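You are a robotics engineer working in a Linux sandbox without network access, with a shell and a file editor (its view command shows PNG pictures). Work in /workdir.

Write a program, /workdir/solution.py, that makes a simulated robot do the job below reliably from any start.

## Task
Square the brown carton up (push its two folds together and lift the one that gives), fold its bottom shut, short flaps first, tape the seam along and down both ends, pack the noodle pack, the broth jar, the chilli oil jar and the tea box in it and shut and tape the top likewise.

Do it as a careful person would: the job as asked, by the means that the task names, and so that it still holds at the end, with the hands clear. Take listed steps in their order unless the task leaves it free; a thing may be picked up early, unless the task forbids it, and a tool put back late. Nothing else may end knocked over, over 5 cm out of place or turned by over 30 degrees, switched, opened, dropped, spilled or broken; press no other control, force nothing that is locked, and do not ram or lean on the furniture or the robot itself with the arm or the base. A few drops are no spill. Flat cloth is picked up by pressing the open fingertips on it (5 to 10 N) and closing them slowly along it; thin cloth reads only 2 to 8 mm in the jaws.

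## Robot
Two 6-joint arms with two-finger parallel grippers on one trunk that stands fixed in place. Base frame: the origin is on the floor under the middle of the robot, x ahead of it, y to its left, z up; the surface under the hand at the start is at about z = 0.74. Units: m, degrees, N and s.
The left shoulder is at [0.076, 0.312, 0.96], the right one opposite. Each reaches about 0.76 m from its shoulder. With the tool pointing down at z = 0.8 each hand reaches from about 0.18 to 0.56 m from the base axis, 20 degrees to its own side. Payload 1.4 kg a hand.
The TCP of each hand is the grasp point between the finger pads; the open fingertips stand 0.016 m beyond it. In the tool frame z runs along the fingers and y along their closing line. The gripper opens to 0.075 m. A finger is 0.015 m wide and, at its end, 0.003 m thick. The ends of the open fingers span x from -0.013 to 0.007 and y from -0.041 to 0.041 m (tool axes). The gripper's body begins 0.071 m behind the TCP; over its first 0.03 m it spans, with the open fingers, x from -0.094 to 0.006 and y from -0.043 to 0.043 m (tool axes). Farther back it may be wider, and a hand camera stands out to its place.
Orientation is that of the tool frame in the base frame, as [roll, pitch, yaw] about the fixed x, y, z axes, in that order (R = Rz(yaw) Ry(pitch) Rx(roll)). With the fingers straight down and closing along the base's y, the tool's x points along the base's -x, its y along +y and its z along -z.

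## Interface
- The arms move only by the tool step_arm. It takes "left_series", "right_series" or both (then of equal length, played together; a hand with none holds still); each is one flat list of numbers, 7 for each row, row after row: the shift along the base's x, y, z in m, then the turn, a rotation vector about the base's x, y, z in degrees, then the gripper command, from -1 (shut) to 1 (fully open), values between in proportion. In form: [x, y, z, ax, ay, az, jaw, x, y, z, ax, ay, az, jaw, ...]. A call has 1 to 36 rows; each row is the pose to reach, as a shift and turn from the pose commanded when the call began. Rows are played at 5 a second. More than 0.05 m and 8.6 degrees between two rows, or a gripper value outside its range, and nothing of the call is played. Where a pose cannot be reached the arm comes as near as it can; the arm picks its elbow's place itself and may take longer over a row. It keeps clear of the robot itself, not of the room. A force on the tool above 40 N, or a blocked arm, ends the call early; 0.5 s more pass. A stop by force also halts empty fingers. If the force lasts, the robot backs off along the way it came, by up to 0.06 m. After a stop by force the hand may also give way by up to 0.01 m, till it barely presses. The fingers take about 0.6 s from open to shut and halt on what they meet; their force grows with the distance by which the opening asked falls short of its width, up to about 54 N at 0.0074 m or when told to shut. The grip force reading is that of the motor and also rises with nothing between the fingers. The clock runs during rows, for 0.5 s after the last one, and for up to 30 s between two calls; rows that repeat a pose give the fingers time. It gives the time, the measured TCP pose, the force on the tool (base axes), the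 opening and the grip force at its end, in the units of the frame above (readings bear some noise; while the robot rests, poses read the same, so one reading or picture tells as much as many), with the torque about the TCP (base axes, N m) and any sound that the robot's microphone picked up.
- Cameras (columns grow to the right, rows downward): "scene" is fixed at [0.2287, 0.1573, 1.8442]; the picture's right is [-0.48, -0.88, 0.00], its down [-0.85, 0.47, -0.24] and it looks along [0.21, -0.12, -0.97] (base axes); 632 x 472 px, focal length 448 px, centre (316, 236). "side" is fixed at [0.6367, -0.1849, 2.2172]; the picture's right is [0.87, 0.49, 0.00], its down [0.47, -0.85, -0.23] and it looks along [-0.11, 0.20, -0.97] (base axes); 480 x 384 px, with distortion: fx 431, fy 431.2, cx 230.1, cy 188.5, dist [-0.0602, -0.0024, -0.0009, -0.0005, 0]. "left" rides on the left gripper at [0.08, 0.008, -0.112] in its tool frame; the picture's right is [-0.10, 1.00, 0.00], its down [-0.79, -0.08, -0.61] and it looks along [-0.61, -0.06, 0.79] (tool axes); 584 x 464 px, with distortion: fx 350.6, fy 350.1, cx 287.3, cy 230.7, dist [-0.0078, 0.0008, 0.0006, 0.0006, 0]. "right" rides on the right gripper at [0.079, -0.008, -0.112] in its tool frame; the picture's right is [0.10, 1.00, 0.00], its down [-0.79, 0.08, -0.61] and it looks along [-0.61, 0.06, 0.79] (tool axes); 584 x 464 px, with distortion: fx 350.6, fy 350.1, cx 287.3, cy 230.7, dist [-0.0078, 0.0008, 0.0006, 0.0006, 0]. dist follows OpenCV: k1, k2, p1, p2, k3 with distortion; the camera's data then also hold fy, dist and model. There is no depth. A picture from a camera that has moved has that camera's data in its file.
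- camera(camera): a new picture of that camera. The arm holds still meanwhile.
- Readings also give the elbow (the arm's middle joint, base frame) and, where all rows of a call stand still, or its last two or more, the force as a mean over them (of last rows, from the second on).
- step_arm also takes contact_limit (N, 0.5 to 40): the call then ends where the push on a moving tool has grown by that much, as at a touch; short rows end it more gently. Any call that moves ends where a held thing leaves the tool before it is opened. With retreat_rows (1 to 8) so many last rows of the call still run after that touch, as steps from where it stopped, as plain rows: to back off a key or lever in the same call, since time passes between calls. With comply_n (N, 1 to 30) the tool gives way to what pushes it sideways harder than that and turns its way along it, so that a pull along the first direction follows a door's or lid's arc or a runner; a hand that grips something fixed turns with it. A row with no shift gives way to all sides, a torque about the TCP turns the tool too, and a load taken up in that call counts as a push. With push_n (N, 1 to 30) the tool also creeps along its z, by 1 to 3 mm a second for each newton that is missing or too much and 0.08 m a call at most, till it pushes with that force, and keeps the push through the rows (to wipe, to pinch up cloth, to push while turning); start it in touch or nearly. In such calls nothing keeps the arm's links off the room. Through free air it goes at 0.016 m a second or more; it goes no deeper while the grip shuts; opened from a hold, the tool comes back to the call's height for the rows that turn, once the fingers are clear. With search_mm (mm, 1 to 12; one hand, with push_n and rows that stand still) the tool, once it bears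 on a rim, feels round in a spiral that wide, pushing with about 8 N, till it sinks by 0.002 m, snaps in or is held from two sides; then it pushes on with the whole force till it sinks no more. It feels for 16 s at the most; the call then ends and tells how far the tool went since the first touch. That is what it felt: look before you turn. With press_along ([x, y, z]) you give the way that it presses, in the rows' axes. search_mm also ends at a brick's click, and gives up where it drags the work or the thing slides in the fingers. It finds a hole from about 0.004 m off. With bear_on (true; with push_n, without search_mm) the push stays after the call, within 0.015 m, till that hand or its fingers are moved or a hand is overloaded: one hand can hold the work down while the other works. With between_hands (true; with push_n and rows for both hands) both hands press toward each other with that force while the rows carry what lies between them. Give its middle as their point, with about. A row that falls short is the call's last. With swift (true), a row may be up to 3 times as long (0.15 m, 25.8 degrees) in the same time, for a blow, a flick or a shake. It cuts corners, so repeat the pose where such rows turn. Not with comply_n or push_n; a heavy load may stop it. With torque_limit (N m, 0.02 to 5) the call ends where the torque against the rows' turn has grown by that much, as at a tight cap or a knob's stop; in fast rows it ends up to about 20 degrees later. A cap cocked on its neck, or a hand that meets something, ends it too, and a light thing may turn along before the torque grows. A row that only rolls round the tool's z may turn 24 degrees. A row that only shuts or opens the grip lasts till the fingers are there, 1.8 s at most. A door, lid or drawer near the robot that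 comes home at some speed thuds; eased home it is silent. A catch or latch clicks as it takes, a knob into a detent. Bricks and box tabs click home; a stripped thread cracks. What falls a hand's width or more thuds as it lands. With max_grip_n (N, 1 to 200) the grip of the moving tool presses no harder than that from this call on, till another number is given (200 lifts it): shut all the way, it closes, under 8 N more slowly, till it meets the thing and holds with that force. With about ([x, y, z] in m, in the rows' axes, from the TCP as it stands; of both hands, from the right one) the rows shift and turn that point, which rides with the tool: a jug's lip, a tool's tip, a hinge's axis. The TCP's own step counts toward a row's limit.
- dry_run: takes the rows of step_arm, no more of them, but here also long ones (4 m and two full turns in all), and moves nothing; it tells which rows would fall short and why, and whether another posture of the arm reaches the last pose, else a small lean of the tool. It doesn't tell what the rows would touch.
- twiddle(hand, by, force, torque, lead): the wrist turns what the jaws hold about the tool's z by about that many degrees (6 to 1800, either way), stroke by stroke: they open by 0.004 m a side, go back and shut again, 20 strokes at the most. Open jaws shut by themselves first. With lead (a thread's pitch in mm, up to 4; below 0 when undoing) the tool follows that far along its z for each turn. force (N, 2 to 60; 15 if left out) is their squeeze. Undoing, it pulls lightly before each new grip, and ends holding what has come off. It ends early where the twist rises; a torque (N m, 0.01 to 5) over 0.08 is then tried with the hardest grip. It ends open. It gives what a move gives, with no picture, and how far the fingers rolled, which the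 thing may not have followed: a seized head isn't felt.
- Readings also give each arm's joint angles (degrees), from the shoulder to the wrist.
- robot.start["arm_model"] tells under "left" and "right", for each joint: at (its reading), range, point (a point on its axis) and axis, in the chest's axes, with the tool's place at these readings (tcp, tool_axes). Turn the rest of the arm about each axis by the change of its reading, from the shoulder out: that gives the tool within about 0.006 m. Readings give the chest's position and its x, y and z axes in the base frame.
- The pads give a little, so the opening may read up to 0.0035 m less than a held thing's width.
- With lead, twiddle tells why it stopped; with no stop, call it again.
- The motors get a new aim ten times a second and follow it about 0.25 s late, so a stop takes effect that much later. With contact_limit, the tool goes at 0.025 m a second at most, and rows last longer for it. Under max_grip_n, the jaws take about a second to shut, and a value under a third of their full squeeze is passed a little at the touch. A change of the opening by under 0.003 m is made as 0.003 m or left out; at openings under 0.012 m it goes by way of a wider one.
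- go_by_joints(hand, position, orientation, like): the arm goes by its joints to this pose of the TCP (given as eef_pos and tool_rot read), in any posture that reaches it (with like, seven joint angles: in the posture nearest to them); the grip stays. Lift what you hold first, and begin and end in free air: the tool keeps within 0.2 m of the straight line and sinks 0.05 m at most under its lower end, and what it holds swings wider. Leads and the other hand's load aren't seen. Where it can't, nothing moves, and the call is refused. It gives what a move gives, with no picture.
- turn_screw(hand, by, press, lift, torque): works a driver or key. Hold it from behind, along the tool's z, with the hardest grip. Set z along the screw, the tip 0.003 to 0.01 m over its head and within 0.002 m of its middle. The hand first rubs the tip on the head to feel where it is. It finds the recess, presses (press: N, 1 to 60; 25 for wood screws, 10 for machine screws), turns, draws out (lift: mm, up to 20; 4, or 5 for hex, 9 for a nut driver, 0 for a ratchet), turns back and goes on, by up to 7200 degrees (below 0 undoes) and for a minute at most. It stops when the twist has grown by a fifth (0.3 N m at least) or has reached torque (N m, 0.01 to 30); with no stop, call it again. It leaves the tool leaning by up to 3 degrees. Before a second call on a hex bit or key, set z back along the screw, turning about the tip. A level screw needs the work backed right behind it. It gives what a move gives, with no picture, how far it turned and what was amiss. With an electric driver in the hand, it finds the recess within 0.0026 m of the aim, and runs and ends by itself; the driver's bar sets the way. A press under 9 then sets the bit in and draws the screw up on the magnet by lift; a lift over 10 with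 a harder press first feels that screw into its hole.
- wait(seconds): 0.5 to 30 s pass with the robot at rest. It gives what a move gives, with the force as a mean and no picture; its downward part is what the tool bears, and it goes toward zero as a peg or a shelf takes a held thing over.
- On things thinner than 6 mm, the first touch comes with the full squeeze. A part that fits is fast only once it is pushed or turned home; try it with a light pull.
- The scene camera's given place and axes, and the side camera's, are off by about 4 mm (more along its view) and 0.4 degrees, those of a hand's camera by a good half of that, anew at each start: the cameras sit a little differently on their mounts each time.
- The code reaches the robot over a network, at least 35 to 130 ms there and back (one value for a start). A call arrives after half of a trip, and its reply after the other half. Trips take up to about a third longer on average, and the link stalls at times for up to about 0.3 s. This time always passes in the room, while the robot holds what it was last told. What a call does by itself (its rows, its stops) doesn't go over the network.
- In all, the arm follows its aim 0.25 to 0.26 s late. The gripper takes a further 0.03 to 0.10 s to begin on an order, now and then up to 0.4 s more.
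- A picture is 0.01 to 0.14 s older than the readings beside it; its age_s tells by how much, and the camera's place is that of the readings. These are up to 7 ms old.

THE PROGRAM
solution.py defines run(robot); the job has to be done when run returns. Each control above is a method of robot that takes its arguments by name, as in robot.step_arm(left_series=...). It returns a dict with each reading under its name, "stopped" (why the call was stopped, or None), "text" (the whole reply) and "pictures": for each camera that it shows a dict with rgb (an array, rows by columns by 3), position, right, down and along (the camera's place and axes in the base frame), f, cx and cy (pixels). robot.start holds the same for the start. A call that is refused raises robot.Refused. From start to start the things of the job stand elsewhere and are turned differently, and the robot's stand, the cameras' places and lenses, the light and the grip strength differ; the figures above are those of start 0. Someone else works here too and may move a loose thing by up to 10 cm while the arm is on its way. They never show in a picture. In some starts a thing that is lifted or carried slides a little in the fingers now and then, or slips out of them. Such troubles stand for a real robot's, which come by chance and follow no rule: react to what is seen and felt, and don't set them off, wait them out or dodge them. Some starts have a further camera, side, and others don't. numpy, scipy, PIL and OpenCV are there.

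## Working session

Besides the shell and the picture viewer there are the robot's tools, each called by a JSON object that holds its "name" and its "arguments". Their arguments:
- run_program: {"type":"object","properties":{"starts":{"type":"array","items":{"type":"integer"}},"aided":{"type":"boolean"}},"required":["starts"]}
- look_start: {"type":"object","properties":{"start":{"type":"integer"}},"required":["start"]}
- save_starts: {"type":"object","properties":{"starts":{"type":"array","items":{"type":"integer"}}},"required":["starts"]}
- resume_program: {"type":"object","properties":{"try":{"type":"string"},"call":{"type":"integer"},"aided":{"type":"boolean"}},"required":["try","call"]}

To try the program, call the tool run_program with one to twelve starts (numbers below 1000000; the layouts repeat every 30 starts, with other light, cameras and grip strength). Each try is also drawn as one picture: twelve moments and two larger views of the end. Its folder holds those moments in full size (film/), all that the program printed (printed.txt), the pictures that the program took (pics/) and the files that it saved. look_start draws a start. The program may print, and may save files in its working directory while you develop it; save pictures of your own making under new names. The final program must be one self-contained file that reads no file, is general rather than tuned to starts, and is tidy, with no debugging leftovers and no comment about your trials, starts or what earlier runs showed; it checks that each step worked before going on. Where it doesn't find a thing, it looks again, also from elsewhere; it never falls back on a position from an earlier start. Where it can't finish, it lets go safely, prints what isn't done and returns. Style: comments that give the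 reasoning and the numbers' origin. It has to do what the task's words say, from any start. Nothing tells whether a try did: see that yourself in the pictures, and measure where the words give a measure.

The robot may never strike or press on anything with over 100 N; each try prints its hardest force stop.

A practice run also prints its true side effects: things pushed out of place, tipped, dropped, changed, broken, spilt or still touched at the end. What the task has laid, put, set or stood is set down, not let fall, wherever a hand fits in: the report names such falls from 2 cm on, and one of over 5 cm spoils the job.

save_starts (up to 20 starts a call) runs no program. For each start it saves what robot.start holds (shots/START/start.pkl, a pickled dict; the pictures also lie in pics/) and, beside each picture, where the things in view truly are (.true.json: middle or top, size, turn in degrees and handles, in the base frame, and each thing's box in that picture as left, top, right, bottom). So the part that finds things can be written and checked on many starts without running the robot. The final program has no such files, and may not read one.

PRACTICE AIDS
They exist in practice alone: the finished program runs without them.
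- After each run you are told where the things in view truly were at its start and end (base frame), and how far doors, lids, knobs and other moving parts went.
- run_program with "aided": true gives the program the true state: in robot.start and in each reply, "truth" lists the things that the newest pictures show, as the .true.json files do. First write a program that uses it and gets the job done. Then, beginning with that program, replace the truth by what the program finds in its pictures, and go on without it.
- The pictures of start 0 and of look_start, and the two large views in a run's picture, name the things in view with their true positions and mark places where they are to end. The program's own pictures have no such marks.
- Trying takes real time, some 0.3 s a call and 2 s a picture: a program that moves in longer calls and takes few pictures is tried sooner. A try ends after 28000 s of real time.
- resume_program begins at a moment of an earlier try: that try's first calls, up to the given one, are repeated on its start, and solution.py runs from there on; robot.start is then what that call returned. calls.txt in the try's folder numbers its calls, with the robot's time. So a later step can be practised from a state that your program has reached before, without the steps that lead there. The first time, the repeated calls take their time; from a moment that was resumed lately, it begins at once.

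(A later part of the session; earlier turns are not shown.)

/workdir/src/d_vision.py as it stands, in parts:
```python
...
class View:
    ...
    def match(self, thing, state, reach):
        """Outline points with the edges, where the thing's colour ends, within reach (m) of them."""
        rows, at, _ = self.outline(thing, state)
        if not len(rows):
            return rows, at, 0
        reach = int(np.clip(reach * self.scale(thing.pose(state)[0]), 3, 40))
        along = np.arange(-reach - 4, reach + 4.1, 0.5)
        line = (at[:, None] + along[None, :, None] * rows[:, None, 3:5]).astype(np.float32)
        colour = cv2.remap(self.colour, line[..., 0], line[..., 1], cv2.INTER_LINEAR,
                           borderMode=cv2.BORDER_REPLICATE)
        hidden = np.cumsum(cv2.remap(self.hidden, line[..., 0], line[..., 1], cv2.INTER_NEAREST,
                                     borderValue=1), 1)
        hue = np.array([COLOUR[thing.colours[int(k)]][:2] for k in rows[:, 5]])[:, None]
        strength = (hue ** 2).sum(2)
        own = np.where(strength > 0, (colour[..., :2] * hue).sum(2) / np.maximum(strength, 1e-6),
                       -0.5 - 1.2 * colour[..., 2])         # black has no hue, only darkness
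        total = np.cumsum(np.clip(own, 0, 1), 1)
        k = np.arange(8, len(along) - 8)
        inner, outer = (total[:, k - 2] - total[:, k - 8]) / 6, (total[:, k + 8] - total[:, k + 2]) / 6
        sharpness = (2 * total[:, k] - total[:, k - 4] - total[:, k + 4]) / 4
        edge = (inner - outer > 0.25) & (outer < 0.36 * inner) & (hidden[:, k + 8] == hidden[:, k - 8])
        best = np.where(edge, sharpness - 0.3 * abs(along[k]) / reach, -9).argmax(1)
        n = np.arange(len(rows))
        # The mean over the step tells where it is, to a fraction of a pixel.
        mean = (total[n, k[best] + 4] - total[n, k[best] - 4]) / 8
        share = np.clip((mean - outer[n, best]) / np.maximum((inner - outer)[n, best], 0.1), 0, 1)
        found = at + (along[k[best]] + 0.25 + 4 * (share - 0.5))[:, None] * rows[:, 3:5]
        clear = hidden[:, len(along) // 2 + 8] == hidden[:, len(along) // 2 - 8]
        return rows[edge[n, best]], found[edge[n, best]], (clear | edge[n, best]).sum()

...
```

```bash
STAND = [Solid(block((-0.3, 0.17), (-0.45, 0.45), (0.6, 0.865))), Solid(drum(-0.04, 0, (0.8, 2), 0.09))]
HAND_DOTS = {}


def body(hand, q, width):
    """Balls that cover the arm from the elbow on, the hand, and what it holds."""
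    step = int(round(width / 0.005))
    if step not in HAND_DOTS:
        HAND_DOTS[step] = dots(gripper(step * 0.005), 0.02)
    points = HAND_DOTS[step]
    if hand.held:
        points = np.vstack([points, placed([hand.held.dots], *hand.held.grip)[0]])
    p, R = hand.pose(q)
    centres, radii = limbs(hand.side, q + hand.error[:6])
    return np.vstack([centres[6:], p + points @ R.T]), np.r_[radii[6:], np.zeros(len(points))]


class Room:
    """What one arm has to keep clear of."""

    # From things and from the other arm; and from the table enough to pass over a packet or a
    # jar, in case someone has moved one.
    MARGIN = vec(0.02, 0.05, 0.085)

    def __init__(self, hand, parts, other, back=0.66):
        # Beyond the things stands the leaflet, leaning back.
        leaflet = np.vstack([block((back, 1.5), (-0.8, 0.8), (TABLE,)), block((back + 0.12, 1.5), (-0.8, 0.8), (1.04,))])
        self.hand, self.solids = hand, STAND + [Solid(p) for p in [leaflet, *parts]]
        self.other = None if other is None else body(other, other.q, other.width)

    def gaps(self, q, width):
        """Clearances from things, from the other arm and from the table, up to 0.1 m."""
        points, radii = body(self.hand, q, width)
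        low, high = points.min(0) - 0.1, points.max(0) + 0.1
        things = min([0.1] + [s.gap(points, radii) for s in self.solids
                              if (s.low < high).all() and (s.high > low).all()])
        arm = 0.1
        if self.other and abs(np.median(self.other[0][:, 1]) - np.median(points[:, 1])) < 0.6:
            arm = (cdist(points[::2], self.other[0][::2]) - radii[::2, None] - self.other[1][::2]).min()
        return vec(things, min(arm, 0.1), min((points[:, 2] - radii).min() - TABLE, 0.1))

    def clear(self, route, width):
        """Whether swinging through a list of joint angles keeps the margins.

        The ends may be nearer than that to something, if the route leads away from it.
        """
        legs = [np.linspace(a, b, int(stride(a, b) / 0.025) + 2)[1:] for a, b in zip(route, route[1:])]
        steps = np.vstack([route[0], *legs])
        gone = np.r_[0, np.cumsum([stride(a, b) for a, b in zip(steps, steps[1:])])]
        first, last = self.gaps(route[0], width), self.gaps(route[-1], width)
        for k in sorted(range(1, len(steps) - 1), key=lambda k: k % 4):
            need = np.minimum.reduce([self.MARGIN, first + 0.1 * gone[k], last + 0.1 * (gone[-1] - gone[k])])
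            if (self.gaps(steps[k], width) < need - 0.004).any():
                return False
        return True

    def route(self, start, goal, width):
        """The shortest clear route by way of poses above, behind or beside its ends, or None."""
        hand = self.hand

        def ways_out(q):
            p, R = hand.pose(q)
            shifts = [0.06 * Z, 0.13 * Z, 0.22 * Z, -0.07 * R[:, 2], 0.1 * (Z - R[:, 2]),
                      0.08 * (Z + hand.sign * Y), 0.08 * (Z - X), 0.16 * Z + 0.1 * (hand.sign * Y - X)]
            found = [hand.solve(p + shift, R) for shift in shifts]
            # Where the tool cannot keep its direction, the shoulder alone lifts it.
            found += [q - vec(0, 15, 0, 0, 0, 0), q - vec(0, 25, 10, 0, 0, 0)]
            return [[]] + [[w] for w in found if slack(w) > 3]
        routes = [[start] + out + middle + into + [goal] for out in ways_out(start)
                  for middle in ([], [resting(hand)]) for into in ways_out(goal)]
        routes.sort(key=lambda r: sum(stride(a, b) + 0.03 for a, b in zip(r, r[1:])))
        return next((r[1:] for r in routes if self.clear(r, width)), None)


def stride(a, b):
    """About how far the hand goes between two sets of joint angles (each with its lever in m)."""
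    return norm(np.radians(b - a) * vec(0.4, 0.4, 0.35, 0.25, 0.18, 0.12))


def resting(hand):
    """Joint angles with the hand raised and aside, out of the cameras' way."""
    return ik(hand.side, vec(0.22, 0.5 * hand.sign, 1.03), Rz(40 * hand.sign) @ DOWN)


def viewpoints(room, target, distances, count, rng):
    """Joint angles, clear of everything, from which the hand's camera sees a point from above."""
    hand, found = room.hand, []
    # The fingers leave the view free from 4 to 37 degrees off their own direction.
    sight = tool(vec(-sind(22), 0, cosd(22)), X)
    for _ in range(60 * count):
        ray = unit(np.r_[rng.normal(size=2) * 0.6, -1])
        R = tool(ray, rng.normal(size=3)) @ sight.T
        q = hand.solve(target - rng.uniform(*distances) * ray - R @ vec(0.08, 0, -0.112), R)
        if ray[2] < -0.6 and slack(q) > 8 and (room.gaps(q, hand.width) >= Room.MARGIN + 0.01).all():
            found.append(q)
            if len(found) == count:
                break
    return found


E
cat > src/f_scene.py <<'E'
# ---------------------------------------------------------------- the scene


class Scene:
    """The things on the table, the cameras that find them, and the arms' ways between them."""

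    def __init__(self, robot):
        self.rig = Rig(robot)
        self.hands = self.left, self.right = self.rig.hands
        self.cameras = {name: Camera(name, picture, getattr(self.rig, name, None))
                        for name, picture in robot.start['pictures'].items()}
        self.fixed = [c for c in self.cameras.values() if not c.hand]
        self.carton, self.gun = Carton(), tape_gun()
        self.goods = [packet('noodle pack', (0.115, 0.05, 0.042), 'cream', 180, 0.8),
                      jar('broth jar', 0.052, 0.066, 'brown', 'gold', 1.2),
                      jar('chilli oil jar', 0.044, 0.058, 'red', 'black', 0.9),
                      packet('tea box', (0.048, 0.048, 0.06), 'green', 90, 0.5)]
        self.known = []             # the things whose place is known
        self.rng = np.random.default_rng(0)

    def parts(self, *but):
        return [p for t in self.known if t not in but and t.grip is None for p in t.parts()]

    def other(self, hand):
        return self.right if hand is self.left else self.left

    def room(self, hand, *but, alone=False, **options):
        return Room(hand, self.parts(*but), None if alone else self.other(hand), **options)

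    # ---- travelling

    def travel(self, goals, jaw=None, but=(), **options):
        """Swing hands through free air to joint angles, together if they keep to their sides."""
        def stops(hand, route):
            widths = [] if jaw is None else [To(jaw=jaw, time=0.2)]
            # The arm cuts corners, so it halts at each.
            return widths + [s for q in route for s in (To(q=q, speed=0.22, spin=60), To(q=q, time=0.2))]

        def plan(hand, alone=False):
            width = max(hand.width, 0 if jaw is None else (jaw + 1) * 0.0375)
            return self.room(hand, *but, alone=alone, **options).route(hand.q, goals[hand], width)

        def inmost(hand, route):
            swept = [q for a, b in zip([hand.q] + route, route) for q in np.linspace(a, b, 5)]
            return min((hand.sign * p[:, 1] - r).min() for p, r in (body(hand, q, hand.width) for q in swept))
        for _ in range(3 * len(goals)):
            routes = {h: plan(h, True) for h in goals} if len(goals) == 2 else {}
            if not routes or None in routes.values() or sum(inmost(h, r) for h, r in routes.items()) < 0.05:
                routes = next(({h: r} for h, r in ((h, plan(h)) for h in goals) if r), None)
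            if not routes:
                raise Stuck(f'there is no clear way for the {next(iter(goals)).side} arm')
            if self.rig.go({h: stops(h, r) for h, r in routes.items()}):
                goals = {h: q for h, q in goals.items() if h not in routes}
            if any(h.held and not h.holds for h in routes):
                raise Slipped
            if not goals:
                return
        raise Stuck('something is in the way of an arm')

    def reach(self, poses, **options):
        """Bring hands' working points to poses through free air."""
        self.travel({h: h.joints(*pose) for h, pose in poses.items()}, **options)
        self.rig.settle(*poses)

    def rest(self, *hands, **options):
        self.travel({h: resting(h) for h in hands or self.hands}, **options)

    # ---- looking

    def shoot(self, camera, thing=None):
        picture = self.rig.robot.camera(camera=camera.name)['pictures'][camera.name]
        view = View(camera, self.hands, camera.joints(picture) if camera.hand else None)
        view.hide(self.parts())
        view.develop(picture['rgb'])
        view.hide(self.parts(thing))
        return view

    def glance(self, thing, count=2):
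        """Pictures from the cameras that should show the most of a thing's outline."""
        shares = {}
        for camera in self.cameras.values():
            view = View(camera, self.hands)
            view.hide(self.parts(thing))
            shares[camera] = view.outline(thing)[2] * np.sqrt(view.scale(thing.centre))
        best = sorted(shares, key=shares.get, reverse=True)[:count]
        return [self.shoot(c, thing) for c in best if c is best[0] or shares[c] > 0.3 * shares[best[0]]]

    def peek(self, hand, target, thing, distances):
        """A picture of a place from a hand's camera that is brought there, or None."""
        options = viewpoints(self.room(hand), target, distances, 12, self.rng)
        for q in sorted(options, key=lambda q: stride(q, hand.q))[:4]:
            try:
                self.travel({hand: q})
            except Stuck:
                continue
            return self.shoot(self.cameras[hand.side], thing)
        return None

    def follow(self, thing, views, spread):
        """The best fit at a thing's last place or within the 10 cm that someone may move it."""
        fit = Fit(thing, views, thing.state, spread)
        if fit.good and fit.support > 0.8:
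            return fit
        yaws = thing.yaw + np.arange(-45, 46, 7.5) if thing.period else [0]
        score, state = search(thing, views, thing.state, 0.13, yaws)
        moved = Fit(thing, views, state, spread)
        return moved if score > 0.2 and moved.good and (moved.count > fit.count or not fit.good) else fit

    def discover(self, thing, views):
        """The best fit of a thing anywhere on the table, or None."""
        best, merit = None, 0.15
        for view in views:
            view.hide(self.parts(thing))
        for place in blobs(thing, views, 5):
            state = np.r_[1000 * place, 0 if thing.state is None else thing.state[2:]]
            centre = thing.pose(state)[0]
            near = sorted((v for v in views if v.shows(centre)), key=lambda v: -v.worth(thing, state))[:3]
            if not near:
                continue
            _, state = search(thing, near, state, 0.02 + 0.4 * thing.size[0], np.arange(0, thing.period or 1, 15))
            score, state = search(thing, near, state, 0.03, state[2] + np.arange(-10, 11, 5) * bool(thing.period))
            if score > merit:
                fit = Fit(thing, near, state, thing.spread)
                if fit.good and score * fit.support > merit:
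                    best, merit = fit, score * fit.support
        return best

    def locate(self, thing, spread=None, free=()):
        """See where a thing is now; if need be, the free hands go and look. Gives the fit."""
        spread = thing.spread if spread is None else spread
        views = self.glance(thing)
        for attempt in range(4):
            fit = self.follow(thing, views, spread)
            if fit.good:
                thing.state = fit.state
                return fit
            if not free:
                break
            hand = sorted(free, key=lambda h: -h.sign * thing.centre[1])[attempt // 2 % len(free)]
            view = self.peek(hand, thing.centre, thing, (0.26 + thing.size[0] / 2, 0.45))
            views = ([view] if view else []) + [self.shoot(c, thing) for c in self.fixed[:1]]
        raise Lost(f'the {thing.name} is not to be seen')

    def find(self, things, views, free):
        """Look for things all over the table: in given views, then with the free hands' cameras."""
        places = [vec(x, y, TABLE) for x, y in ((0.5, -0.38), (0.5, 0.33), (0.48, 0), (0.68, -0.2),
                                                (0.68, 0.2), (0.33, -0.3), (0.33, 0.3), (0.55, -0.5))]
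        self.known = [t for t in self.known if t not in things]
        while True:
            for thing in things:
                fit = thing not in self.known and self.discover(thing, views)
                if fit:
                    thing.state = fit.state
                    self.known.append(thing)
            missing = [t.name for t in things if t not in self.known]
            if not missing:
                return
            if not places:
                raise Stuck('not found: ' + ', '.join(missing))
            place = min(places, key=lambda p: sum(v.shows(p) for v in views))
            places = [p for p in places if p is not place]
            view = self.peek(max(free, key=lambda h: h.sign * place[1]), place, None, (0.35, 0.5))
            views = views + [self.shoot(c) for c in self.fixed[:1]] + ([view] if view else [])

    def survey(self):
        """Find the flat carton, calibrate arms and cameras on it, then find the other things."""
        carton = self.carton
        self.rest(jaw=1)
        for _ in range(3):
            views = [self.shoot(c) for c in self.fixed]
            self.find([carton], views, self.hands)
            self.orient(views)
            for thing in [self.gun] + self.goods:       # known things are left out of its outline
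                fit = thing not in self.known and self.discover(thing, views)
                if fit:
                    thing.state = fit.state
                    self.known.append(thing)
            for view in views:
                view.hide(self.parts(carton))
            before = Fit(carton, views, carton.state, carton.spread)
            for hand in self.hands:
                views += self.circle(hand)
            after = self.follow(carton, [self.shoot(c, carton) for c in self.fixed], carton.spread)
            if before.good and norm(after.state[:3] - before.state[:3]) > 4:
                continue                                # someone moved it meanwhile
            shares = calibrate(carton, views)
            if np.median(shares) > 0.6:
                self.orient(views)
                self.find([self.gun] + self.goods, views + [self.shoot(c) for c in self.fixed], self.hands)
                return
        raise Stuck('the cameras do not agree on where the carton is')

    def circle(self, hand, count=8):
        """Pictures of the carton from arm postures that differ as much as they can."""
        options = np.array(viewpoints(self.room(hand), self.carton.centre, (0.3, 0.5), 150, self.rng))
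        chosen, views = [hand.q], []
        for _ in range(count):
            apart = cdist(options / options.std(0), np.array(chosen) / options.std(0)).min(1)
            chosen.append(options[apart.argmax()])
        chosen = chosen[1:]
        while chosen:
            q = chosen.pop(int(np.argmin([stride(q, hand.q) for q in chosen])))
            try:
                self.travel({hand: q})
            except Stuck:
                continue
            views.append(self.shoot(self.cameras[hand.side], self.carton))
        self.rest(hand)
        return views

    def orient(self, views):
        """The flat carton's outline fits either way round; the dark slots between its flaps tell."""
        def darkness(state):
            p, R = self.carton.pose(state)
            # The upper layer is a short wall and then a long one; its slots lie between them.
            slots = block(((SHORT - LONG) / 2,), np.r_[-0.105:-0.05:12j, 0.05:0.105:12j], (CARD,))
            depths = []
            for view in views:
                at = view.pixels(p + (slots[:, None] + np.linspace(-0.016, 0.016, 17)[:, None] * X) @ R.T)
                columns, rows = np.moveaxis(np.round(at[view.inside(at).all(1)]).astype(int), -1, 0)
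                light = view.colour[rows, columns, 2][(view.hidden[rows, columns] == 0).all(1)]
                depths += list(np.median(light, 1) - light.min(1))
            return np.mean(depths) if depths else 0
        self.carton.state = max((self.carton.state + np.r_[0, 0, a, np.zeros(9)] for a in (0, 180)), key=darkness)
        self.carton.state[2] = wrap(self.carton.yaw + 90) - 90


E
python3 - <<'E'
import os; os.chdir('/workdir')
s=open('src/d_vision.py').read()
s=s.replace('''    def scale(self, point):''','''    def shows(self, point):
        at = self.pixels(point)
        ahead = (point - self.eye) @ self.axes[:, 2] > 0.1
        return bool(ahead and self.inside(at, 3) and not self.robot[int(at[1]), int(at[0])])

    def worth(self, thing, state=None):
        """Grows with the share of a thing's outline that is in view, and with its nearness."""
        return self.outline(thing, state)[2] * np.sqrt(self.scale(thing.pose(state)[0]))

    def scale(self, point):''')
open('src/d_vision.py','w').write(s)
s=open('src/f_scene.py').read()
s=s.replace("view.outline(thing)[2] * np.sqrt(view.scale(thing.centre))","view.worth(thing)")
open('src/f_scene.py','w').write(s)
s=open('src/b_motion.py').read()
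s=s.replace('''    """A step cannot be done."""
''','''    """A step cannot be done."""


class Lost(Stuck):
    """A thing is not where, or not as, it should be."""


class Slipped(Stuck):
    """A hand has lost what it held."""
''').replace('''    @property
    def force(self):''','''    @property
    def holds(self):
        """Whether the jaws, told to shut, are kept apart by something."""
        return self.width > 0.012

    @property
    def force(self):''')
open('src/b_motion.py','w').write(s)
s=open('src/c_shapes.py').read()
s=s.replace("""        self.spread = vec(40, 40, 20)                   # what a fit may change of the state
""","""        self.spread = vec(40, 40, 20 * bool(period))    # what a fit may change of the state
        self.dots = dots(self.shape, 0.025) if shape else None
""")
open('src/c_shapes.py','w').write(s)
E
cat > src/dev.py <<'E'

# ---- development only
import pickle, sys, os, time, io
np.set_printoptions(precision=3, suppress=True, linewidth=200)
QUIET=['out of reach']
class Spy:
    """Logs every call; counts calls so that checkpoints can be resumed."""
    def __init__(s, robot, n0=0):
        s._r = robot; s.start = robot.start; s.Refused = robot.Refused; s.n = n0; s.log = []; s.truth = robot.start.get('truth', []); s.clock = 0; s.rd=robot.start; s.known={}
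    def __getattr__(s, name):
        f = getattr(s._r, name)
        def call(**k):
            r = f(**k); s.n += 1; s.truth = r.get('truth', []); s.clock = r.get('clock', s.clock)
            if r['stopped']: print(f'  ({s.n}) STOP', r['stopped'][:150])
            for line in r['text'].split('\n'):
                if any(w in line for w in QUIET): print(f'  ({s.n})', line.replace('approached as far as the arm can','')[:170])
            e = {a: b for a, b in r.items() if a not in ('pictures',)}
            if name == 'camera':
                p = r['pictures'][k['camera']]
                cv2.imwrite(f"c{s.n:04d}_{k['camera']}.jpg", p['rgb'][:, :, ::-1], [1, 97, cv2.IMWRITE_JPEG_SAMPLING_FACTOR, 0x111111])
                e['cam'] = {a: b for a, b in p.items() if a != 'rgb'}; e['scene']=freeze(SCENE[0])
            s.known.update({t['name']:t for t in s.truth})
            s.log.append((s.n, name, k, e))
            return r
        return call
    def dump(s):
        pickle.dump(s.log, open('log.pkl', 'wb'))
SCENE=[None]
def freeze(sc):
    T=[sc.carton,sc.gun]+sc.goods
    return pickle.dumps(dict(hands={h.side:{k:(v if k!='held' else v and v.name) for k,v in h.__dict__.items() if k!='rig'} for h in sc.hands},
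        cams={n:{k:v for k,v in c.__dict__.items() if k!='hand'} for n,c in sc.cameras.items()},
        things={t.name:{k:v for k,v in t.__dict__.items() if k not in('shape','colours','dots','size','weight','period','spread')} for t in T}, known=[t.name for t in sc.known],
        reading={k:v for k,v in sc.rig.reading.items() if k not in('pictures','truth','text','arm_model')}, extra={k:v for k,v in sc.__dict__.items() if k in getattr(sc,'KEEP',())}))
def thaw(spy,b):
    d=pickle.loads(b); spy.start={**d['reading'],**spy.start,'pictures':{}}; sc=Scene(spy); T={t.name:t for t in [sc.carton,sc.gun]+sc.goods}
    for h in sc.hands: h.__dict__.update(d['hands'][h.side]); h.held=T.get(h.held)
    for n,c in d['cams'].items():
        k=Camera.__new__(Camera); k.__dict__.update(c); k.hand=getattr(sc.rig,n,None); sc.cameras[n]=k
        if k.hand: k.error=k.hand.error
    sc.fixed=[c for c in sc.cameras.values() if not c.hand]
    for n,t in d['things'].items(): T[n].__dict__.update(t)
    sc.known=[T[n] for n in d['known']]; sc.__dict__.update(d['extra']); return sc
def checkpoint(name, extra=None):
    sc=SCENE[0]; pickle.dump((sc.rig.robot.n, freeze(sc), extra), open(f'ck_{name}.pkl', 'wb'))
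    print(f'== {name} call {sc.rig.robot.n} t={sc.rig.robot.clock:.0f} cpu={time.process_time():.0f}')
def begin(robot):
    ck=None
    if 'RESUME' in globals():
        key=lambda r:np.r_[r['left_eef_pos'],r['right_eef_pos']]; C=[pickle.loads(bytes.fromhex(x)) for x in RESUME]
        ck=min(C,key=lambda c:norm(key(pickle.loads(c[1])['reading'])-key(robot.start))) if 'left_eef_pos' in robot.start else C[0]
    spy = Spy(robot, ck[0] if ck else 0)
    SCENE[0]=thaw(spy,ck[1]) if ck else Scene(spy)
    return SCENE[0], (ck[2] if ck else None)
def truth(cam=None):
    r=SCENE[0].rig.robot
    if cam: r.camera(camera=cam)
    return {t['name'].replace('brown carton ', ''): t for t in r.truth}
def show(tag, *hands):
    sc=SCENE[0]; o = f'({sc.rig.robot.n}) {tag}'
    for h in hands or sc.hands:
        o += f" |{h.side[0]} {np.round(h.at, 3)} e{np.round((h.at - h.aim) * 1000).astype(int)} F{np.round(h.force, 1)}"
        if h.width > 0.001 and h.jaw < opening(h.width) - 0.03: o += f' w{h.width}'
    print(o)
def flaps():
    t=truth(); return ' '.join(f"{''.join(w[0] for w in k.split())}={v['now']:.0f}" for k,v in sorted(t.items()) if 'now' in v and abs(v['now'])>2.5)
def errors(*things):
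    sc=SCENE[0]; K=sc.rig.robot.known; o=''
    for t in things or sc.known:
        tr=K.get({'tape gun':'red tape gun','carton':'brown carton inside'}.get(t.name,t.name))
        if not tr: o+=f' {t.name[:3]} ?'; continue
        c=np.array(tr.get('centre',tr.get('top')))
        if t is sc.carton and t.posture=='lying': u=Rz(tr['yaw'])@X; c=c+.039*cross(Z,u)+.07*cosd(t.state[SHEAR])*u
        o+=f" {t.name[:3]} {np.round(t.state[:2]-1000*c[:2]).astype(int)}"+(f"{wrap(t.yaw-tr['yaw'],t.period):.0f}" if t.period else '')
    return o
SLACK=[]
_j=Hand.joints
def _joints(self,p,R):
    SLACK.append((round(slack(self.solve(p-R@self.point,R))),self.side[0],self.rig.robot.n)); return _j(self,p,R)
Hand.joints=_joints
def slacks(lim=3):
    o={}
    for s,h,n in SLACK:
        if s<lim: o[(n,h)]=min(s,o.get((n,h),99))
    if o: print('slack',' '.join(f'{n}{h}:{s}' for (n,h),s in o.items()))
def run(robot):
    sc, extra = begin(robot)
    try: main(sc, extra)
    except Exception as e:
        import traceback; print(f'({sc.rig.robot.n})',''.join(traceback.format_exception(e)[-4:])[-600:])
    finally: sc.rig.robot.dump(); slacks()
E
cat > mk <<'E'
#!/usr/bin/env python3
# mk experiment.py [run_prefix checkpoint]  -> solution.py (library + dev helpers + experiment); all starts of that run are embedded
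import sys,glob,pickle
parts=sorted(glob.glob('/workdir/src/[a-y]_*.py'))+['/workdir/src/dev.py']+['/workdir/exp/'+f for f in sys.argv[1].split(',')]
s=''.join(open(f).read() for f in parts); R=[]
for run,ck in zip(sys.argv[2::2],sys.argv[3::2]):
    for f in sorted(glob.glob(f'/workdir/runs/{run}*/ck_{ck}.pkl')):
        b=open(f,'rb').read(); R.append(b.hex()); print('resume',f.split('/')[-2],pickle.loads(b)[0])
if R: s+=f'\nRESUME={R!r}\n'
compile(s,'solution.py','exec'); open('/workdir/solution.py','w').write(s)
E
mkdir -p exp; cat > exp/s1.py <<'E'
_c=calibrate
def calibrate(c,v):
    s=_c(c,v); print('shares',np.round(s,1)); return s
def main(sc, extra):
    sc.survey(); print(errors())
    for h in sc.hands: print(np.round(h.error,1))
    checkpoint('seen')
E
cat > dev/t2.py <<'E'
exec(open('/workdir/dev/lib.py').read())
TN={'carton':'brown carton','tape gun':'red tape gun'}
t0=time.time()
for s in range(int(sys.argv[1]),int(sys.argv[2])):
    d,T=shot(s); sc=Scene(Fake(d)); V=[View(c,sc.hands).develop(d['pictures'][c.name]['rgb']) for c in sc.fixed]; o=f'{s:2d}'
    for t in [sc.carton,sc.gun]+sc.goods:
        f=sc.discover(t,V); tr=T.get(TN.get(t.name,t.name)); e='  ?    '
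        if t.name=='carton':
            i=T['brown carton inside']; u=Rz(i['yaw'])@X; tr=dict(centre=np.array(i['top'])+.039*cross(Z,u)+.07*u,yaw=i['yaw'])
        if not f: o+=f" |{t.name[:2]} {'MISS' if tr and any(v.shows(np.array(tr['centre'])) for v in V) else 'hid ':12s}"; continue
        t.state=f.state; sc.known.append(t)
        if t is sc.carton: sc.orient(V)
        if tr: e=f"{norm(t.state[:2]-1000*np.array(tr['centre'][:2])):3.0f},{wrap(t.yaw-tr['yaw'],t.period) if t.period else 0:3.0f}"
        o+=f" |{t.name[:2]} {f.support:.2f} {e}"
    print(o)
print(time.time()-t0)
E
export OMP_NUM_THREADS=1; (python3 dev/t2.py 0 15 > /tmp/a & python3 dev/t2.py 15 30 >/tmp/b; wait; cat /tmp/a /tmp/b)
```

```text
 0 |ca 0.92   3,  0 |ta 0.89   3, -1 |no 0.87   5, -1 |br 0.85   4,  0 |ch MISS         |te 0.95   3, -1
 1 |ca 0.91   4, -0 |ta 0.59   3, -0 |no 0.89   4, -1 |br 0.79   3,  0 |ch 0.59   3,  0 |te 1.00   6, -2
 2 |ca 0.97   4,  1 |ta 0.81   ?     |no 0.97   2,  0 |br 1.00   2,  0 |ch 0.60   1,  0 |te 1.00   3,  1
 3 |ca 0.89   4,  2 |ta 0.81   ?     |no 1.00   5,  0 |br hid          |ch 0.78   5,  0 |te 1.00   7,  1
 4 |ca 0.98   7, -0 |ta 0.98   2,  0 |no 1.00   4,  1 |br 1.00   4,  0 |ch 0.51   6,  0 |te 0.72   4, 12
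 5 |ca 0.94   1,  0 |ta 0.75   ?     |no 1.00   5,  0 |br 0.80   6,  0 |ch MISS         |te 0.59   4,  2
 6 |ca 0.71  14, -0 |ta 0.69   5, -1 |no 1.00   8,  1 |br 0.86  10,  0 |ch 0.69  13,  0 |te 1.00   8,  0
 7 |ca 0.77   7,  2 |ta 0.74   ?     |no 1.00   8,  0 |br 0.71   8,  0 |ch 0.58   7,  0 |te hid         
 8 |ca 0.99   8,  1 |ta 0.76   ?     |no 1.00  11,  0 |br 0.92   4,  0 |ch 0.68   7,  0 |te 0.99   7,  0
 9 |ca 0.96   1, -0 |ta 0.97   ?     |no 1.00   4,  1 |br 1.00   2,  0 |ch 0.73   2,  0 |te 0.94   4,  1
10 |ca 0.99   4,  0 |ta hid          |no 0.89   6, -1 |br 0.61  10,  0 |ch 0.81  10,  0 |te 0.71   8,  5
11 |ca 1.00   8,  0 |ta hid          |no 1.00   9,  0 |br 0.91   7,  0 |ch MISS         |te 1.00   7, -0
12 |ca 0.99   4,  0 |ta 1.00   7,  2 |no 1.00   1, -2 |br 0.75   4,  0 |ch 0.60   6,  0 |te 0.84   4, -1
13 |ca 1.00   3, -0 |ta 0.83   3, -1 |no 1.00   5, -0 |br 1.00   4,  0 |ch 0.76   4,  0 |te 0.97   6, -2
14 |ca 0.77   9, -1 |ta 1.00   ?     |no 1.00   7,  0 |br 0.87  10,  0 |ch 0.60  11,  0 |te 1.00   7, -2
53.214096546173096
15 |ca 0.99   6,  1 |ta 0.76   5, -1 |no 1.00   8,  0 |br 1.00   6,  0 |ch 0.73   5,  0 |te 0.99   7, -0
16 |ca 0.97   2, -0 |ta 0.77  14, -1 |no 0.97   9,  0 |br 0.70   3,  0 |ch MISS         |te MISS        
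17 |ca 0.99   5, -0 |ta 0.79   6, -1 |no 1.00   6,  0 |br 0.97   6,  0 |ch 0.65   7,  0 |te 0.84   6,  0
18 |ca 0.87   6, -0 |ta 0.74   ?     |no 0.81   5,  2 |br 0.70   6,  0 |ch 0.64   5,  0 |te 0.93   3, -0
19 |ca 1.00   8,  1 |ta 0.83   ?     |no 0.94   5,  0 |br hid          |ch 0.69   5,  0 |te 0.82   6, -1
20 |ca 0.91   4,  2 |ta hid          |no 0.82   3,  0 |br 0.74   5,  0 |ch hid          |te 0.89   4,  4
21 |ca 0.99   9, -0 |ta 0.55   ?     |no 0.93   7,  1 |br 0.74  11,  0 |ch 0.55  10,  0 |te 0.97   9,  2
22 |ca 0.76   4, -0 |ta 1.00   7,  0 |no 1.00   2, -2 |br MISS         |ch MISS         |te 0.94   2,  3
23 |ca 0.75   5, -1 |ta 0.72  11,  1 |no 1.00   4,  0 |br 0.91  12,  0 |ch 0.94   7,  0 |te 0.99   4, -1
24 |ca 0.95   4,  1 |ta 0.71   3,  0 |no 0.80   6,  1 |br 1.00   4,  0 |ch 0.79   3,  0 |te 0.59   9,  0
25 |ca 1.00   6, -0 |ta 0.75   5,  1 |no 1.00   4, -0 |br 0.80   3,  0 |ch 0.65   2,  0 |te 1.00   4,  0
26 |ca 0.80   2, -1 |ta 0.66   4, -1 |no 0.81   5,  0 |br 0.61   5,  0 |ch 0.52   6,  0 |te 0.98   4,  1
27 |ca 0.96   3, -0 |ta 0.92   ?     |no 0.97   5,  0 |br 0.94   7,  0 |ch 0.64   2,  0 |te 1.00   6,  1
28 |ca 0.81   3, -1 |ta 0.72  25,  1 |no 0.76   5,  0 |br 0.66   4,  0 |ch 0.58   4,  0 |te 0.74   7,  2
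29 |ca 0.99   4,  0 |ta 1.00   3,  1 |no 1.00  13,  0 |br 1.00   5,  0 |ch 0.73   5,  0 |te 0.84   8,  6
60.61916422843933
```

```bash
cd /workdir && sed -i 's/-0.5 - 1.2 \* colour\[..., 2\])  /-0.3 - 1.1 * colour[..., 2])  /' src/d_vision.py && ./mk s1.py
```

```text
(no output)
```

{"name": "run_program", "arguments": {"starts": [0,2,7,11,16,28], "aided": true}}

```text
start 0: the program ran to its end; ended at 105 s after 47 calls; force stops 0; side effects: none; picture: runs/051_start0/film.png
truly, at the start (base frame, m): brown carton middle [0.494, 0.032, 0.742], turned -79.0 degrees; noodle pack middle [0.526, 0.315, 0.761], turned 98.0 degrees; brown carton inside top [0.455, 0.024, 0.813], turned -79.0 degrees; broth jar middle [0.611, -0.252, 0.773], turned -84.0 degrees; chilli oil jar middle [0.682, -0.185, 0.769], turned -12.0 degrees; tea box middle [0.739, 0.296, 0.77], turned -172.0 degrees; red tape gun middle [0.588, -0.437, 0.769], turned -8.0 degrees; brown carton right bottom flap middle [0.453, -0.16, 0.744], turned to -0.0 degrees (shut 90.0, open 0.0); brown carton back bottom flap middle [0.441, -0.121, 0.751], turned to 0.0 degrees (shut 90.0, open 0.0)
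truly, at the end (base frame, m): brown carton middle [0.494, 0.032, 0.742], turned -79.0 degrees; noodle pack middle [0.526, 0.315, 0.761], turned 98.0 degrees; brown carton inside top [0.455, 0.024, 0.813], turned -79.0 degrees; broth jar middle [0.611, -0.252, 0.773], turned -84.0 degrees; chilli oil jar middle [0.682, -0.185, 0.769], turned -12.0 degrees; tea box middle [0.739, 0.296, 0.77], turned -172.0 degrees
truly, parts that move: brown carton right bottom flap turns from 90 (shut) to 0 (open) degrees: -0 at the start, -0 to -0 on the way, -0 at the end; brown carton back bottom flap turns from 90 (shut) to 0 (open) degrees: 0 at the start, 0 to 0 on the way, 0 at the end; brown carton left bottom flap turns from 90 (shut) to 0 (open) degrees: 0 at the start, 0 to 0 on the way, 0 at the end; brown carton left wall turns from 90 (shut) to 0 (open) degrees: 2 at the start, 2 to 2 on the way, 2 at the end; brown carton front bottom flap turns from 90 (shut) to 0 (open) degrees: 0 at the start, 0 to 0 on the way, 0 at the end; brown carton left top flap turns from 90 (shut) to 0 (open) degrees: 0 at the start, 0 to 0 on the way, 0 at the end; brown carton front top flap turns from 90 (shut) to 0 (open) degrees: 0 at the start, 0 to 0 on the way, 0 at the end; brown carton back wall turns from 90 (shut) to 0 (open) degrees: 178 at the start, 178 to 178 on the way, 178 at the end
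shares [1.  1.  1.  1.  1.  1.  1.  1.  1.  1.  1.  1.  1.  1.  1.  0.9 1.  0.9]
 car [-2  3]0 tap [-3  5]-1 noo [-2  3]-0 bro [ 8 -2] chi [-5  4] tea [-2  8]-4
[ 0.1  0.5  0.1  1.7  1.  -1.7  3.3  1.6  0.2 -0.5 -0.1 -0.  -1.1  0.8 -0.3 -0.2  0.1 -0.   0.3]
[-0.1  0.5  0.2  1.  -0.8  2.3  2.8 -3.7 -2.5  0.2 -0.3 -0.   2.7  2.5  1.9 -0.1  0.1 -0.  -0.5]
== seen call 47 t=101 cpu=16

start 2: the program ran to its end; ended at 117 s after 49 calls; force stops 0; side effects: none; picture: runs/051_start2/film.png
truly, at the start (base frame, m): noodle pack middle [0.349, 0.302, 0.761], turned -29.0 degrees; brown carton inside top [0.525, 0.132, 0.813], turned -168.0 degrees; broth jar middle [0.391, -0.212, 0.773], turned 45.0 degrees; chilli oil jar middle [0.572, -0.156, 0.769], turned 159.0 degrees; tea box middle [0.475, 0.293, 0.77], turned -59.0 degrees; brown carton right top flap middle [0.372, -0.019, 0.744], turned to -0.0 degrees (shut 90.0, open 0.0); brown carton back top flap middle [0.412, -0.015, 0.751], turned to 0.0 degrees (shut 90.0, open 0.0); brown carton right wall middle [0.356, 0.056, 0.744], turned to 2.0 degrees (shut 90.0, open 0.0); brown carton right bottom flap middle [0.341, 0.132, 0.744], turned to -0.0 degrees (shut 90.0, open 0.0); brown carton back bottom flap middle [0.379, 0.144, 0.751], turned to 0.0 degrees (shut 90.0, open 0.0); brown carton back wall middle [0.396, 0.065, 0.751], turned to 178.0 degrees (shut 90.0, open 0.0); brown carton front top flap middle [0.549, 0.013, 0.742], turned to 0.0 degrees (shut 90.0, open 0.0); brown carton front bottom flap middle [0.516, 0.173, 0.742], turned to 0.0 degrees (shut 90.0, open 0.0); brown carton left top flap middle [0.588, 0.025, 0.748], turned to 0.0 degrees (shut 90.0,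 open 0.0); brown carton left bottom flap middle [0.556, 0.177, 0.748], turned to 0.0 degrees (shut 90.0, open 0.0); brown carton left wall middle [0.572, 0.101, 0.748], turned to 2.0 degrees (shut 90.0, open 0.0)
truly, at the end (base frame, m): noodle pack middle [0.349, 0.302, 0.761], turned -29.0 degrees; brown carton inside top [0.525, 0.132, 0.813], turned -168.0 degrees; broth jar middle [0.391, -0.212, 0.773], turned 45.0 degrees; chilli oil jar middle [0.572, -0.156, 0.769], turned 159.0 degrees; tea box middle [0.475, 0.293, 0.77], turned -59.0 degrees
truly, parts that move: brown carton right top flap turns from 90 (shut) to 0 (open) degrees: -0 at the start, -0 to -0 on the way, -0 at the end; brown carton back top flap turns from 90 (shut) to 0 (open) degrees: 0 at the start, 0 to 0 on the way, 0 at the end; brown carton right wall turns from 90 (shut) to 0 (open) degrees: 2 at the start, 2 to 2 on the way, 2 at the end; brown carton right bottom flap turns from 90 (shut) to 0 (open) degrees: -0 at the start, -0 to -0 on the way, -0 at the end; brown carton back bottom flap turns from 90 (shut) to 0 (open) degrees: 0 at the start, 0 to 0 on the way, 0 at the end; brown carton back wall turns from 90 (shut) to 0 (open) degrees: 178 at the start, 178 to 178 on the way, 178 at the end; brown carton front top flap turns from 90 (shut) to 0 (open) degrees: 0 at the start, 0 to 0 on the way, 0 at the end; brown carton front bottom flap turns from 90 (shut) to 0 (open) degrees: 0 at the start, 0 to 0 on the way, 0 at the end
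shares [1.  1.  1.  1.  1.  1.  1.  1.  1.  1.  0.9 1.  1.  1.  0.9 1.  1.  1. ]
 car [4 0]-0 tap ? noo [5 1]1 bro [6 1] chi [6 0] tea [4 0]2
[ -0.    0.4   0.1  -3.8   0.6   1.8 -13.2  -1.1   4.5   0.6  -0.9   0.   -1.4   0.9   6.1   0.1  -0.1  -0.   -0.1]
[-0.8  0.5  0.3  2.  -2.7 -2.5  7.7  0.8 -0.8 -0.8 -1.  -0.4 -2.7 -1.   7.  -0.1  0.   0.  -0.8]
== seen call 49 t=114 cpu=14

start 7: the program ran to its end; ended at 87 s after 45 calls; force stops 0; side effects: none; picture: runs/051_start7/film.png
truly, at the start (base frame, m): brown carton middle [0.437, -0.039, 0.742], turned -94.0 degrees; noodle pack middle [0.593, 0.168, 0.761], turned -123.0 degrees; brown carton inside top [0.397, -0.036, 0.813], turned -94.0 degrees; broth jar middle [0.541, -0.354, 0.773], turned 19.0 degrees; chilli oil jar middle [0.643, -0.308, 0.769], turned 47.0 degrees; tea box middle [0.391, 0.272, 0.77], turned -21.0 degrees; brown carton left bottom flap middle [0.362, 0.007, 0.748], turned to 0.0 degrees (shut 90.0, open 0.0); brown carton front bottom flap middle [0.355, -0.033, 0.742], turned to 0.0 degrees (shut 90.0, open 0.0); brown carton left wall middle [0.439, 0.001, 0.748], turned to 2.0 degrees (shut 90.0, open 0.0); brown carton back bottom flap middle [0.346, -0.172, 0.751], turned to 0.0 degrees (shut 90.0, open 0.0); brown carton right bottom flap middle [0.347, -0.213, 0.744], turned to -0.0 degrees (shut 90.0, open 0.0); brown carton back wall middle [0.427, -0.178, 0.751], turned to 178.0 degrees (shut 90.0, open 0.0); brown carton right wall middle [0.424, -0.218, 0.744], turned to 2.0 degrees (shut 90.0, open 0.0); brown carton left top flap middle [0.517, -0.004, 0.748], turned to 0.0 degrees (shut 90.0, open 0.0); brown carton front top flap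 middle [0.518, -0.044, 0.742], turned to 0.0 degrees (shut 90.0, open 0.0); brown carton back top flap middle [0.508, -0.184, 0.751], turned to 0.0 degrees (shut 90.0, open 0.0)
truly, at the end (base frame, m): brown carton middle [0.437, -0.039, 0.742], turned -94.0 degrees; noodle pack middle [0.593, 0.168, 0.761], turned -123.0 degrees; brown carton inside top [0.397, -0.036, 0.813], turned -94.0 degrees; broth jar middle [0.541, -0.354, 0.773], turned 19.0 degrees; chilli oil jar middle [0.643, -0.308, 0.769], turned 47.0 degrees; tea box middle [0.391, 0.272, 0.77], turned -21.0 degrees; brown carton right bottom flap middle [0.347, -0.213, 0.744], turned to -0.0 degrees (shut 90.0, open 0.0)
truly, parts that move: brown carton left bottom flap turns from 90 (shut) to 0 (open) degrees: 0 at the start, 0 to 0 on the way, 0 at the end; brown carton front bottom flap turns from 90 (shut) to 0 (open) degrees: 0 at the start, 0 to 0 on the way, 0 at the end; brown carton left wall turns from 90 (shut) to 0 (open) degrees: 2 at the start, 2 to 2 on the way, 2 at the end; brown carton back bottom flap turns from 90 (shut) to 0 (open) degrees: 0 at the start, 0 to 0 on the way, 0 at the end; brown carton right bottom flap turns from 90 (shut) to 0 (open) degrees: -0 at the start, -0 to -0 on the way, -0 at the end; brown carton back wall turns from 90 (shut) to 0 (open) degrees: 178 at the start, 178 to 178 on the way, 178 at the end; brown carton right wall turns from 90 (shut) to 0 (open) degrees: 2 at the start, 2 to 2 on the way, 2 at the end; brown carton left top flap turns from 90 (shut) to 0 (open) degrees: 0 at the start, 0 to 0 on the way, 0 at the end
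shares [0.8 1.  1.  1.  1.  1.  1.  1.  1.  1.  1.  1.  1.  1.  1.  1.  1.  1. ]
 car [-1  3]-0 tap ? noo [0 5]0 bro [ 5 -3] chi [-3  3] tea [-1  4]-0
[-0.2 -0.2  0.3  2.8  1.3 -0.5  9.   0.4 -1.2 -0.3  0.2  0.1  1.3 -2.   1.2 -0.  -0.2  0.1 -0.1]
[-0.4  0.1  0.1 -2.5 -1.8  1.1 -8.1 -1.   1.1 -0.2 -0.2 -0.2 -0.6 -1.3  0.8 -0.1  0.1  0.   0.3]
== seen call 45 t=84 cpu=14
slack 0r:2

start 11: the program ran to its end; ended at 93 s after 46 calls; force stops 0; side effects: none; picture: runs/051_start11/film.png
truly, at the start (base frame, m): brown carton middle [0.463, -0.052, 0.742], turned 165.0 degrees; noodle pack middle [0.508, 0.181, 0.761], turned -151.0 degrees; brown carton inside top [0.473, -0.014, 0.813], turned 165.0 degrees; broth jar middle [0.702, -0.092, 0.773], turned -52.0 degrees; chilli oil jar middle [0.469, -0.247, 0.769], turned -166.0 degrees; tea box middle [0.565, 0.315, 0.77], turned 55.0 degrees; brown carton back top flap middle [0.307, -0.095, 0.751], turned to 0.0 degrees (shut 90.0, open 0.0); brown carton back wall middle [0.328, -0.017, 0.751], turned to 178.0 degrees (shut 90.0, open 0.0); brown carton front top flap middle [0.442, -0.131, 0.742], turned to 0.0 degrees (shut 90.0, open 0.0); brown carton left top flap middle [0.482, -0.137, 0.748], turned to 0.0 degrees (shut 90.0, open 0.0); brown carton back bottom flap middle [0.348, 0.062, 0.751], turned to 0.0 degrees (shut 90.0, open 0.0); brown carton left wall middle [0.502, -0.062, 0.748], turned to 2.0 degrees (shut 90.0, open 0.0); brown carton front bottom flap middle [0.484, 0.026, 0.742], turned to 0.0 degrees (shut 90.0, open 0.0); brown carton left bottom flap middle [0.521, 0.012, 0.748], turned to 0.0 degrees (shut 90.0, open 0.0); red tape gun middle [0.517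, -0.434, 0.769], turned 19.0 degrees
truly, at the end (base frame, m): brown carton middle [0.463, -0.052, 0.742], turned 165.0 degrees; noodle pack middle [0.508, 0.181, 0.761], turned -151.0 degrees; brown carton inside top [0.473, -0.014, 0.813], turned 165.0 degrees; broth jar middle [0.702, -0.092, 0.773], turned -52.0 degrees; chilli oil jar middle [0.469, -0.247, 0.769], turned -166.0 degrees; tea box middle [0.565, 0.315, 0.77], turned 55.0 degrees; red tape gun middle [0.517, -0.434, 0.769], turned 19.0 degrees
truly, parts that move: brown carton back top flap turns from 90 (shut) to 0 (open) degrees: 0 at the start, 0 to 0 on the way, 0 at the end; brown carton back wall turns from 90 (shut) to 0 (open) degrees: 178 at the start, 178 to 178 on the way, 178 at the end; brown carton front top flap turns from 90 (shut) to 0 (open) degrees: 0 at the start, 0 to 0 on the way, 0 at the end; brown carton left top flap turns from 90 (shut) to 0 (open) degrees: 0 at the start, 0 to 0 on the way, 0 at the end; brown carton back bottom flap turns from 90 (shut) to 0 (open) degrees: 0 at the start, 0 to 0 on the way, 0 at the end; brown carton left wall turns from 90 (shut) to 0 (open) degrees: 2 at the start, 2 to 2 on the way, 2 at the end; brown carton front bottom flap turns from 90 (shut) to 0 (open) degrees: 0 at the start, 0 to 0 on the way, 0 at the end; brown carton left bottom flap turns from 90 (shut) to 0 (open) degrees: 0 at the start, 0 to 0 on the way, 0 at the end
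shares [1.  1.  1.  1.  1.  1.  1.  1.  1.  0.9 1.  1.  1.  1.  1.  1.  1.  1. ]
 car [ 3 -2]0 tap [2 2]-2 noo [ 6 -2]-0 bro [12 -1] chi [ 7 -2] tea [ 2 -3]-2
[ 0.6 -0.1  0.7 -2.8  2.  -1.  -7.7 -2.5  0.6  0.7 -1.3 -0.3 -2.   2.1  6.9  0.1  0.  -0.  -0.6]
[-0.3  0.8 -0.2  0.2 -0.5  3.   3.3 -0.2 -3.5 -0.7 -1.1 -0.1  0.9  1.5 -1.1  0.1  0.1 -0.  -0.5]
== seen call 46 t=89 cpu=14

start 16: the program ran to its end; ended at 99 s after 47 calls; force stops 0; side effects: none; picture: runs/051_start16/film.png
truly, at the start (base frame, m): noodle pack middle [0.331, 0.332, 0.761], turned 160.0 degrees; brown carton inside top [0.473, -0.009, 0.813], turned 150.0 degrees; broth jar middle [0.442, -0.238, 0.773], turned 91.0 degrees; chilli oil jar middle [0.523, -0.239, 0.769], turned -40.0 degrees; tea box middle [0.636, 0.339, 0.77], turned -116.0 degrees; brown carton right bottom flap middle [0.337, 0.115, 0.744], turned to -0.0 degrees (shut 90.0, open 0.0); brown carton back bottom flap middle [0.374, 0.098, 0.751], turned to 0.0 degrees (shut 90.0, open 0.0); brown carton right wall middle [0.298, 0.049, 0.744], turned to 2.0 degrees (shut 90.0, open 0.0); brown carton back wall middle [0.332, 0.028, 0.751], turned to 178.0 degrees (shut 90.0, open 0.0); brown carton back top flap middle [0.291, -0.042, 0.751], turned to 0.0 degrees (shut 90.0, open 0.0); brown carton front bottom flap middle [0.494, 0.027, 0.742], turned to 0.0 degrees (shut 90.0, open 0.0); brown carton left bottom flap middle [0.527, 0.004, 0.748], turned to 0.0 degrees (shut 90.0, open 0.0); brown carton left wall middle [0.488, -0.063, 0.748], turned to 2.0 degrees (shut 90.0, open 0.0); brown carton front top flap middle [0.412, -0.113, 0.742], turned to 0.0 degrees (shut 90.0, open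 0.0); brown carton left top flap middle [0.448, -0.13, 0.748], turned to 0.0 degrees (shut 90.0, open 0.0); red tape gun middle [0.579, -0.395, 0.769], turned 12.0 degrees
truly, at the end (base frame, m): brown carton middle [0.453, -0.043, 0.742], turned 150.0 degrees; noodle pack middle [0.331, 0.332, 0.761], turned 160.0 degrees; brown carton inside top [0.473, -0.009, 0.813], turned 150.0 degrees; broth jar middle [0.442, -0.238, 0.773], turned 91.0 degrees; chilli oil jar middle [0.523, -0.239, 0.769], turned -40.0 degrees; tea box middle [0.636, 0.339, 0.77], turned -116.0 degrees
truly, parts that move: brown carton right bottom flap turns from 90 (shut) to 0 (open) degrees: -0 at the start, -0 to -0 on the way, -0 at the end; brown carton back bottom flap turns from 90 (shut) to 0 (open) degrees: 0 at the start, 0 to 0 on the way, 0 at the end; brown carton right wall turns from 90 (shut) to 0 (open) degrees: 2 at the start, 2 to 2 on the way, 2 at the end; brown carton back wall turns from 90 (shut) to 0 (open) degrees: 178 at the start, 178 to 178 on the way, 178 at the end; brown carton back top flap turns from 90 (shut) to 0 (open) degrees: 0 at the start, 0 to 0 on the way, 0 at the end; brown carton front bottom flap turns from 90 (shut) to 0 (open) degrees: 0 at the start, 0 to 0 on the way, 0 at the end; brown carton left bottom flap turns from 90 (shut) to 0 (open) degrees: 0 at the start, 0 to 0 on the way, 0 at the end; brown carton left wall turns from 90 (shut) to 0 (open) degrees: 2 at the start, 2 to 2 on the way, 2 at the end
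  (38) right hand out of reach, : row 14 (row 14: the arm would meet the robot's body; short by 0.006 m and 3.0 degrees)
  (39) right hand out of reach, : row 1 (row 1: the arm would meet the robot's body; short by 0.008 m and 6.0 degrees)
  (40) right hand out of reach, : row 1 (row 1: the arm would meet the robot's body; short by 0.008 m and 7.0 degrees)
  (42) right hand out of reach, : row 14 (row 14: joint 4 at its end (1 is at the shoulder); short by 0.016 m and 8.0 degrees)
shares [1.  1.  1.  1.  1.  1.  1.  1.  1.  1.  1.  1.  0.7 1.  1.  1.  1. ]
 car [2 2]-0 tap [2 4]-1 noo [-2 -1]1 bro [ 5 -4] chi [ 6 -3] tea [6 4]-1
[-0.1 -0.2  0.3  0.8 -0.1  0.7  1.3  0.5 -3.3  0.7 -0.9  0.1 -4.  -0.6  1.5 -0.1  0.1  0.  -0.5]
[-0.2  0.6 -0.4 -0.   0.2  1.5 -1.6  0.3  0.8 -0.4 -0.4 -0.1 -0.7  0.9  5.4  0.2  0.2 -0.  -0.4]
== seen call 47 t=95 cpu=16

start 28: the program ran to its end; ended at 11 s after 6 calls; force stops 1, the hardest at 40 N; side effects: none; picture: runs/051_start28/film.png
truly, at the start (base frame, m): noodle pack middle [0.497, 0.446, 0.761], turned 63.0 degrees; brown carton inside top [0.484, 0.146, 0.813], turned 165.0 degrees; broth jar middle [0.688, -0.145, 0.773], turned -163.0 degrees; chilli oil jar middle [0.721, -0.06, 0.769], turned 75.0 degrees; tea box middle [0.615, 0.413, 0.77], turned -171.0 degrees; red tape gun middle [0.529, -0.328, 0.769], turned 28.0 degrees; brown carton right bottom flap middle [0.321, 0.23, 0.744], turned to -0.0 degrees (shut 90.0, open 0.0); brown carton back bottom flap middle [0.361, 0.223, 0.751], turned to 0.0 degrees (shut 90.0, open 0.0); brown carton back wall middle [0.339, 0.145, 0.751], turned to 178.0 degrees (shut 90.0, open 0.0)
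truly, at the end (base frame, m): noodle pack middle [0.497, 0.446, 0.761], turned 63.0 degrees; brown carton inside top [0.484, 0.146, 0.813], turned 165.0 degrees; broth jar middle [0.688, -0.145, 0.773], turned -163.0 degrees; chilli oil jar middle [0.721, -0.06, 0.769], turned 75.0 degrees; tea box middle [0.615, 0.413, 0.77], turned -171.0 degrees; red tape gun middle [0.529, -0.328, 0.769], turned 28.0 degrees; brown carton right bottom flap middle [0.321, 0.23, 0.744], turned to -0.0 degrees (shut 90.0, open 0.0); brown carton back bottom flap middle [0.361, 0.223, 0.751], turned to 0.0 degrees (shut 90.0, open 0.0)
truly, parts that move: brown carton right bottom flap turns from 90 (shut) to 0 (open) degrees: -0 at the start, -0 to -0 on the way, -0 at the end; brown carton back bottom flap turns from 90 (shut) to 0 (open) degrees: 0 at the start, 0 to 0 on the way, 0 at the end; brown carton back wall turns from 90 (shut) to 0 (open) degrees: 178 at the start, 178 to 178 on the way, 178 at the end
  (1) STOP stopped in row 10 (right hand): the arm was blocked (forearm on something outside); the commanded pose is now the measured one
  (2) STOP stopped in row 5 (right hand): the arm was blocked (forearm on something outside); the commanded pose is now the measured one
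  (3) STOP stopped in row 5 (right hand): the arm was blocked (forearm on something outside); the commanded pose is now the measured one
  (4) STOP stopped in row 5 (right hand): the arm was blocked (forearm on something outside); the commanded pose is now the measured one
  (5) STOP stopped in row 5 (right hand): the arm was blocked (forearm on something outside); the commanded pose is now the measured one
  (6) STOP stopped in row 5 (right hand): the force on the tool passed its limit at 40 N (the readings are from after the stop); the commanded pose is now the me
(6)   File "solution.py", line 1300, in survey
    self.rest(jaw=1)
    ~~~~~~~~~^^^^^^^
  File "solution.py", line 1198, in rest
    self.travel({h: resting(h) for h in hands or self.hands}, **options)
    ~~~~~~~~~~~^^^^^^^^^^^^^^^^^^^^^^^^^^^^^^^^^^^^^^^^^^^^^^^^^^^^^^^^^
  File "solution.py", line 1190, in travel
    raise Stuck('something is in the way of an arm')
<run_path>.Stuck: something is in the way of an arm

slack 1l:2 1r:1 2l:2 2r:1 3l:1 3r:1 4l:1 4r:1 5l:1 5r:1
```

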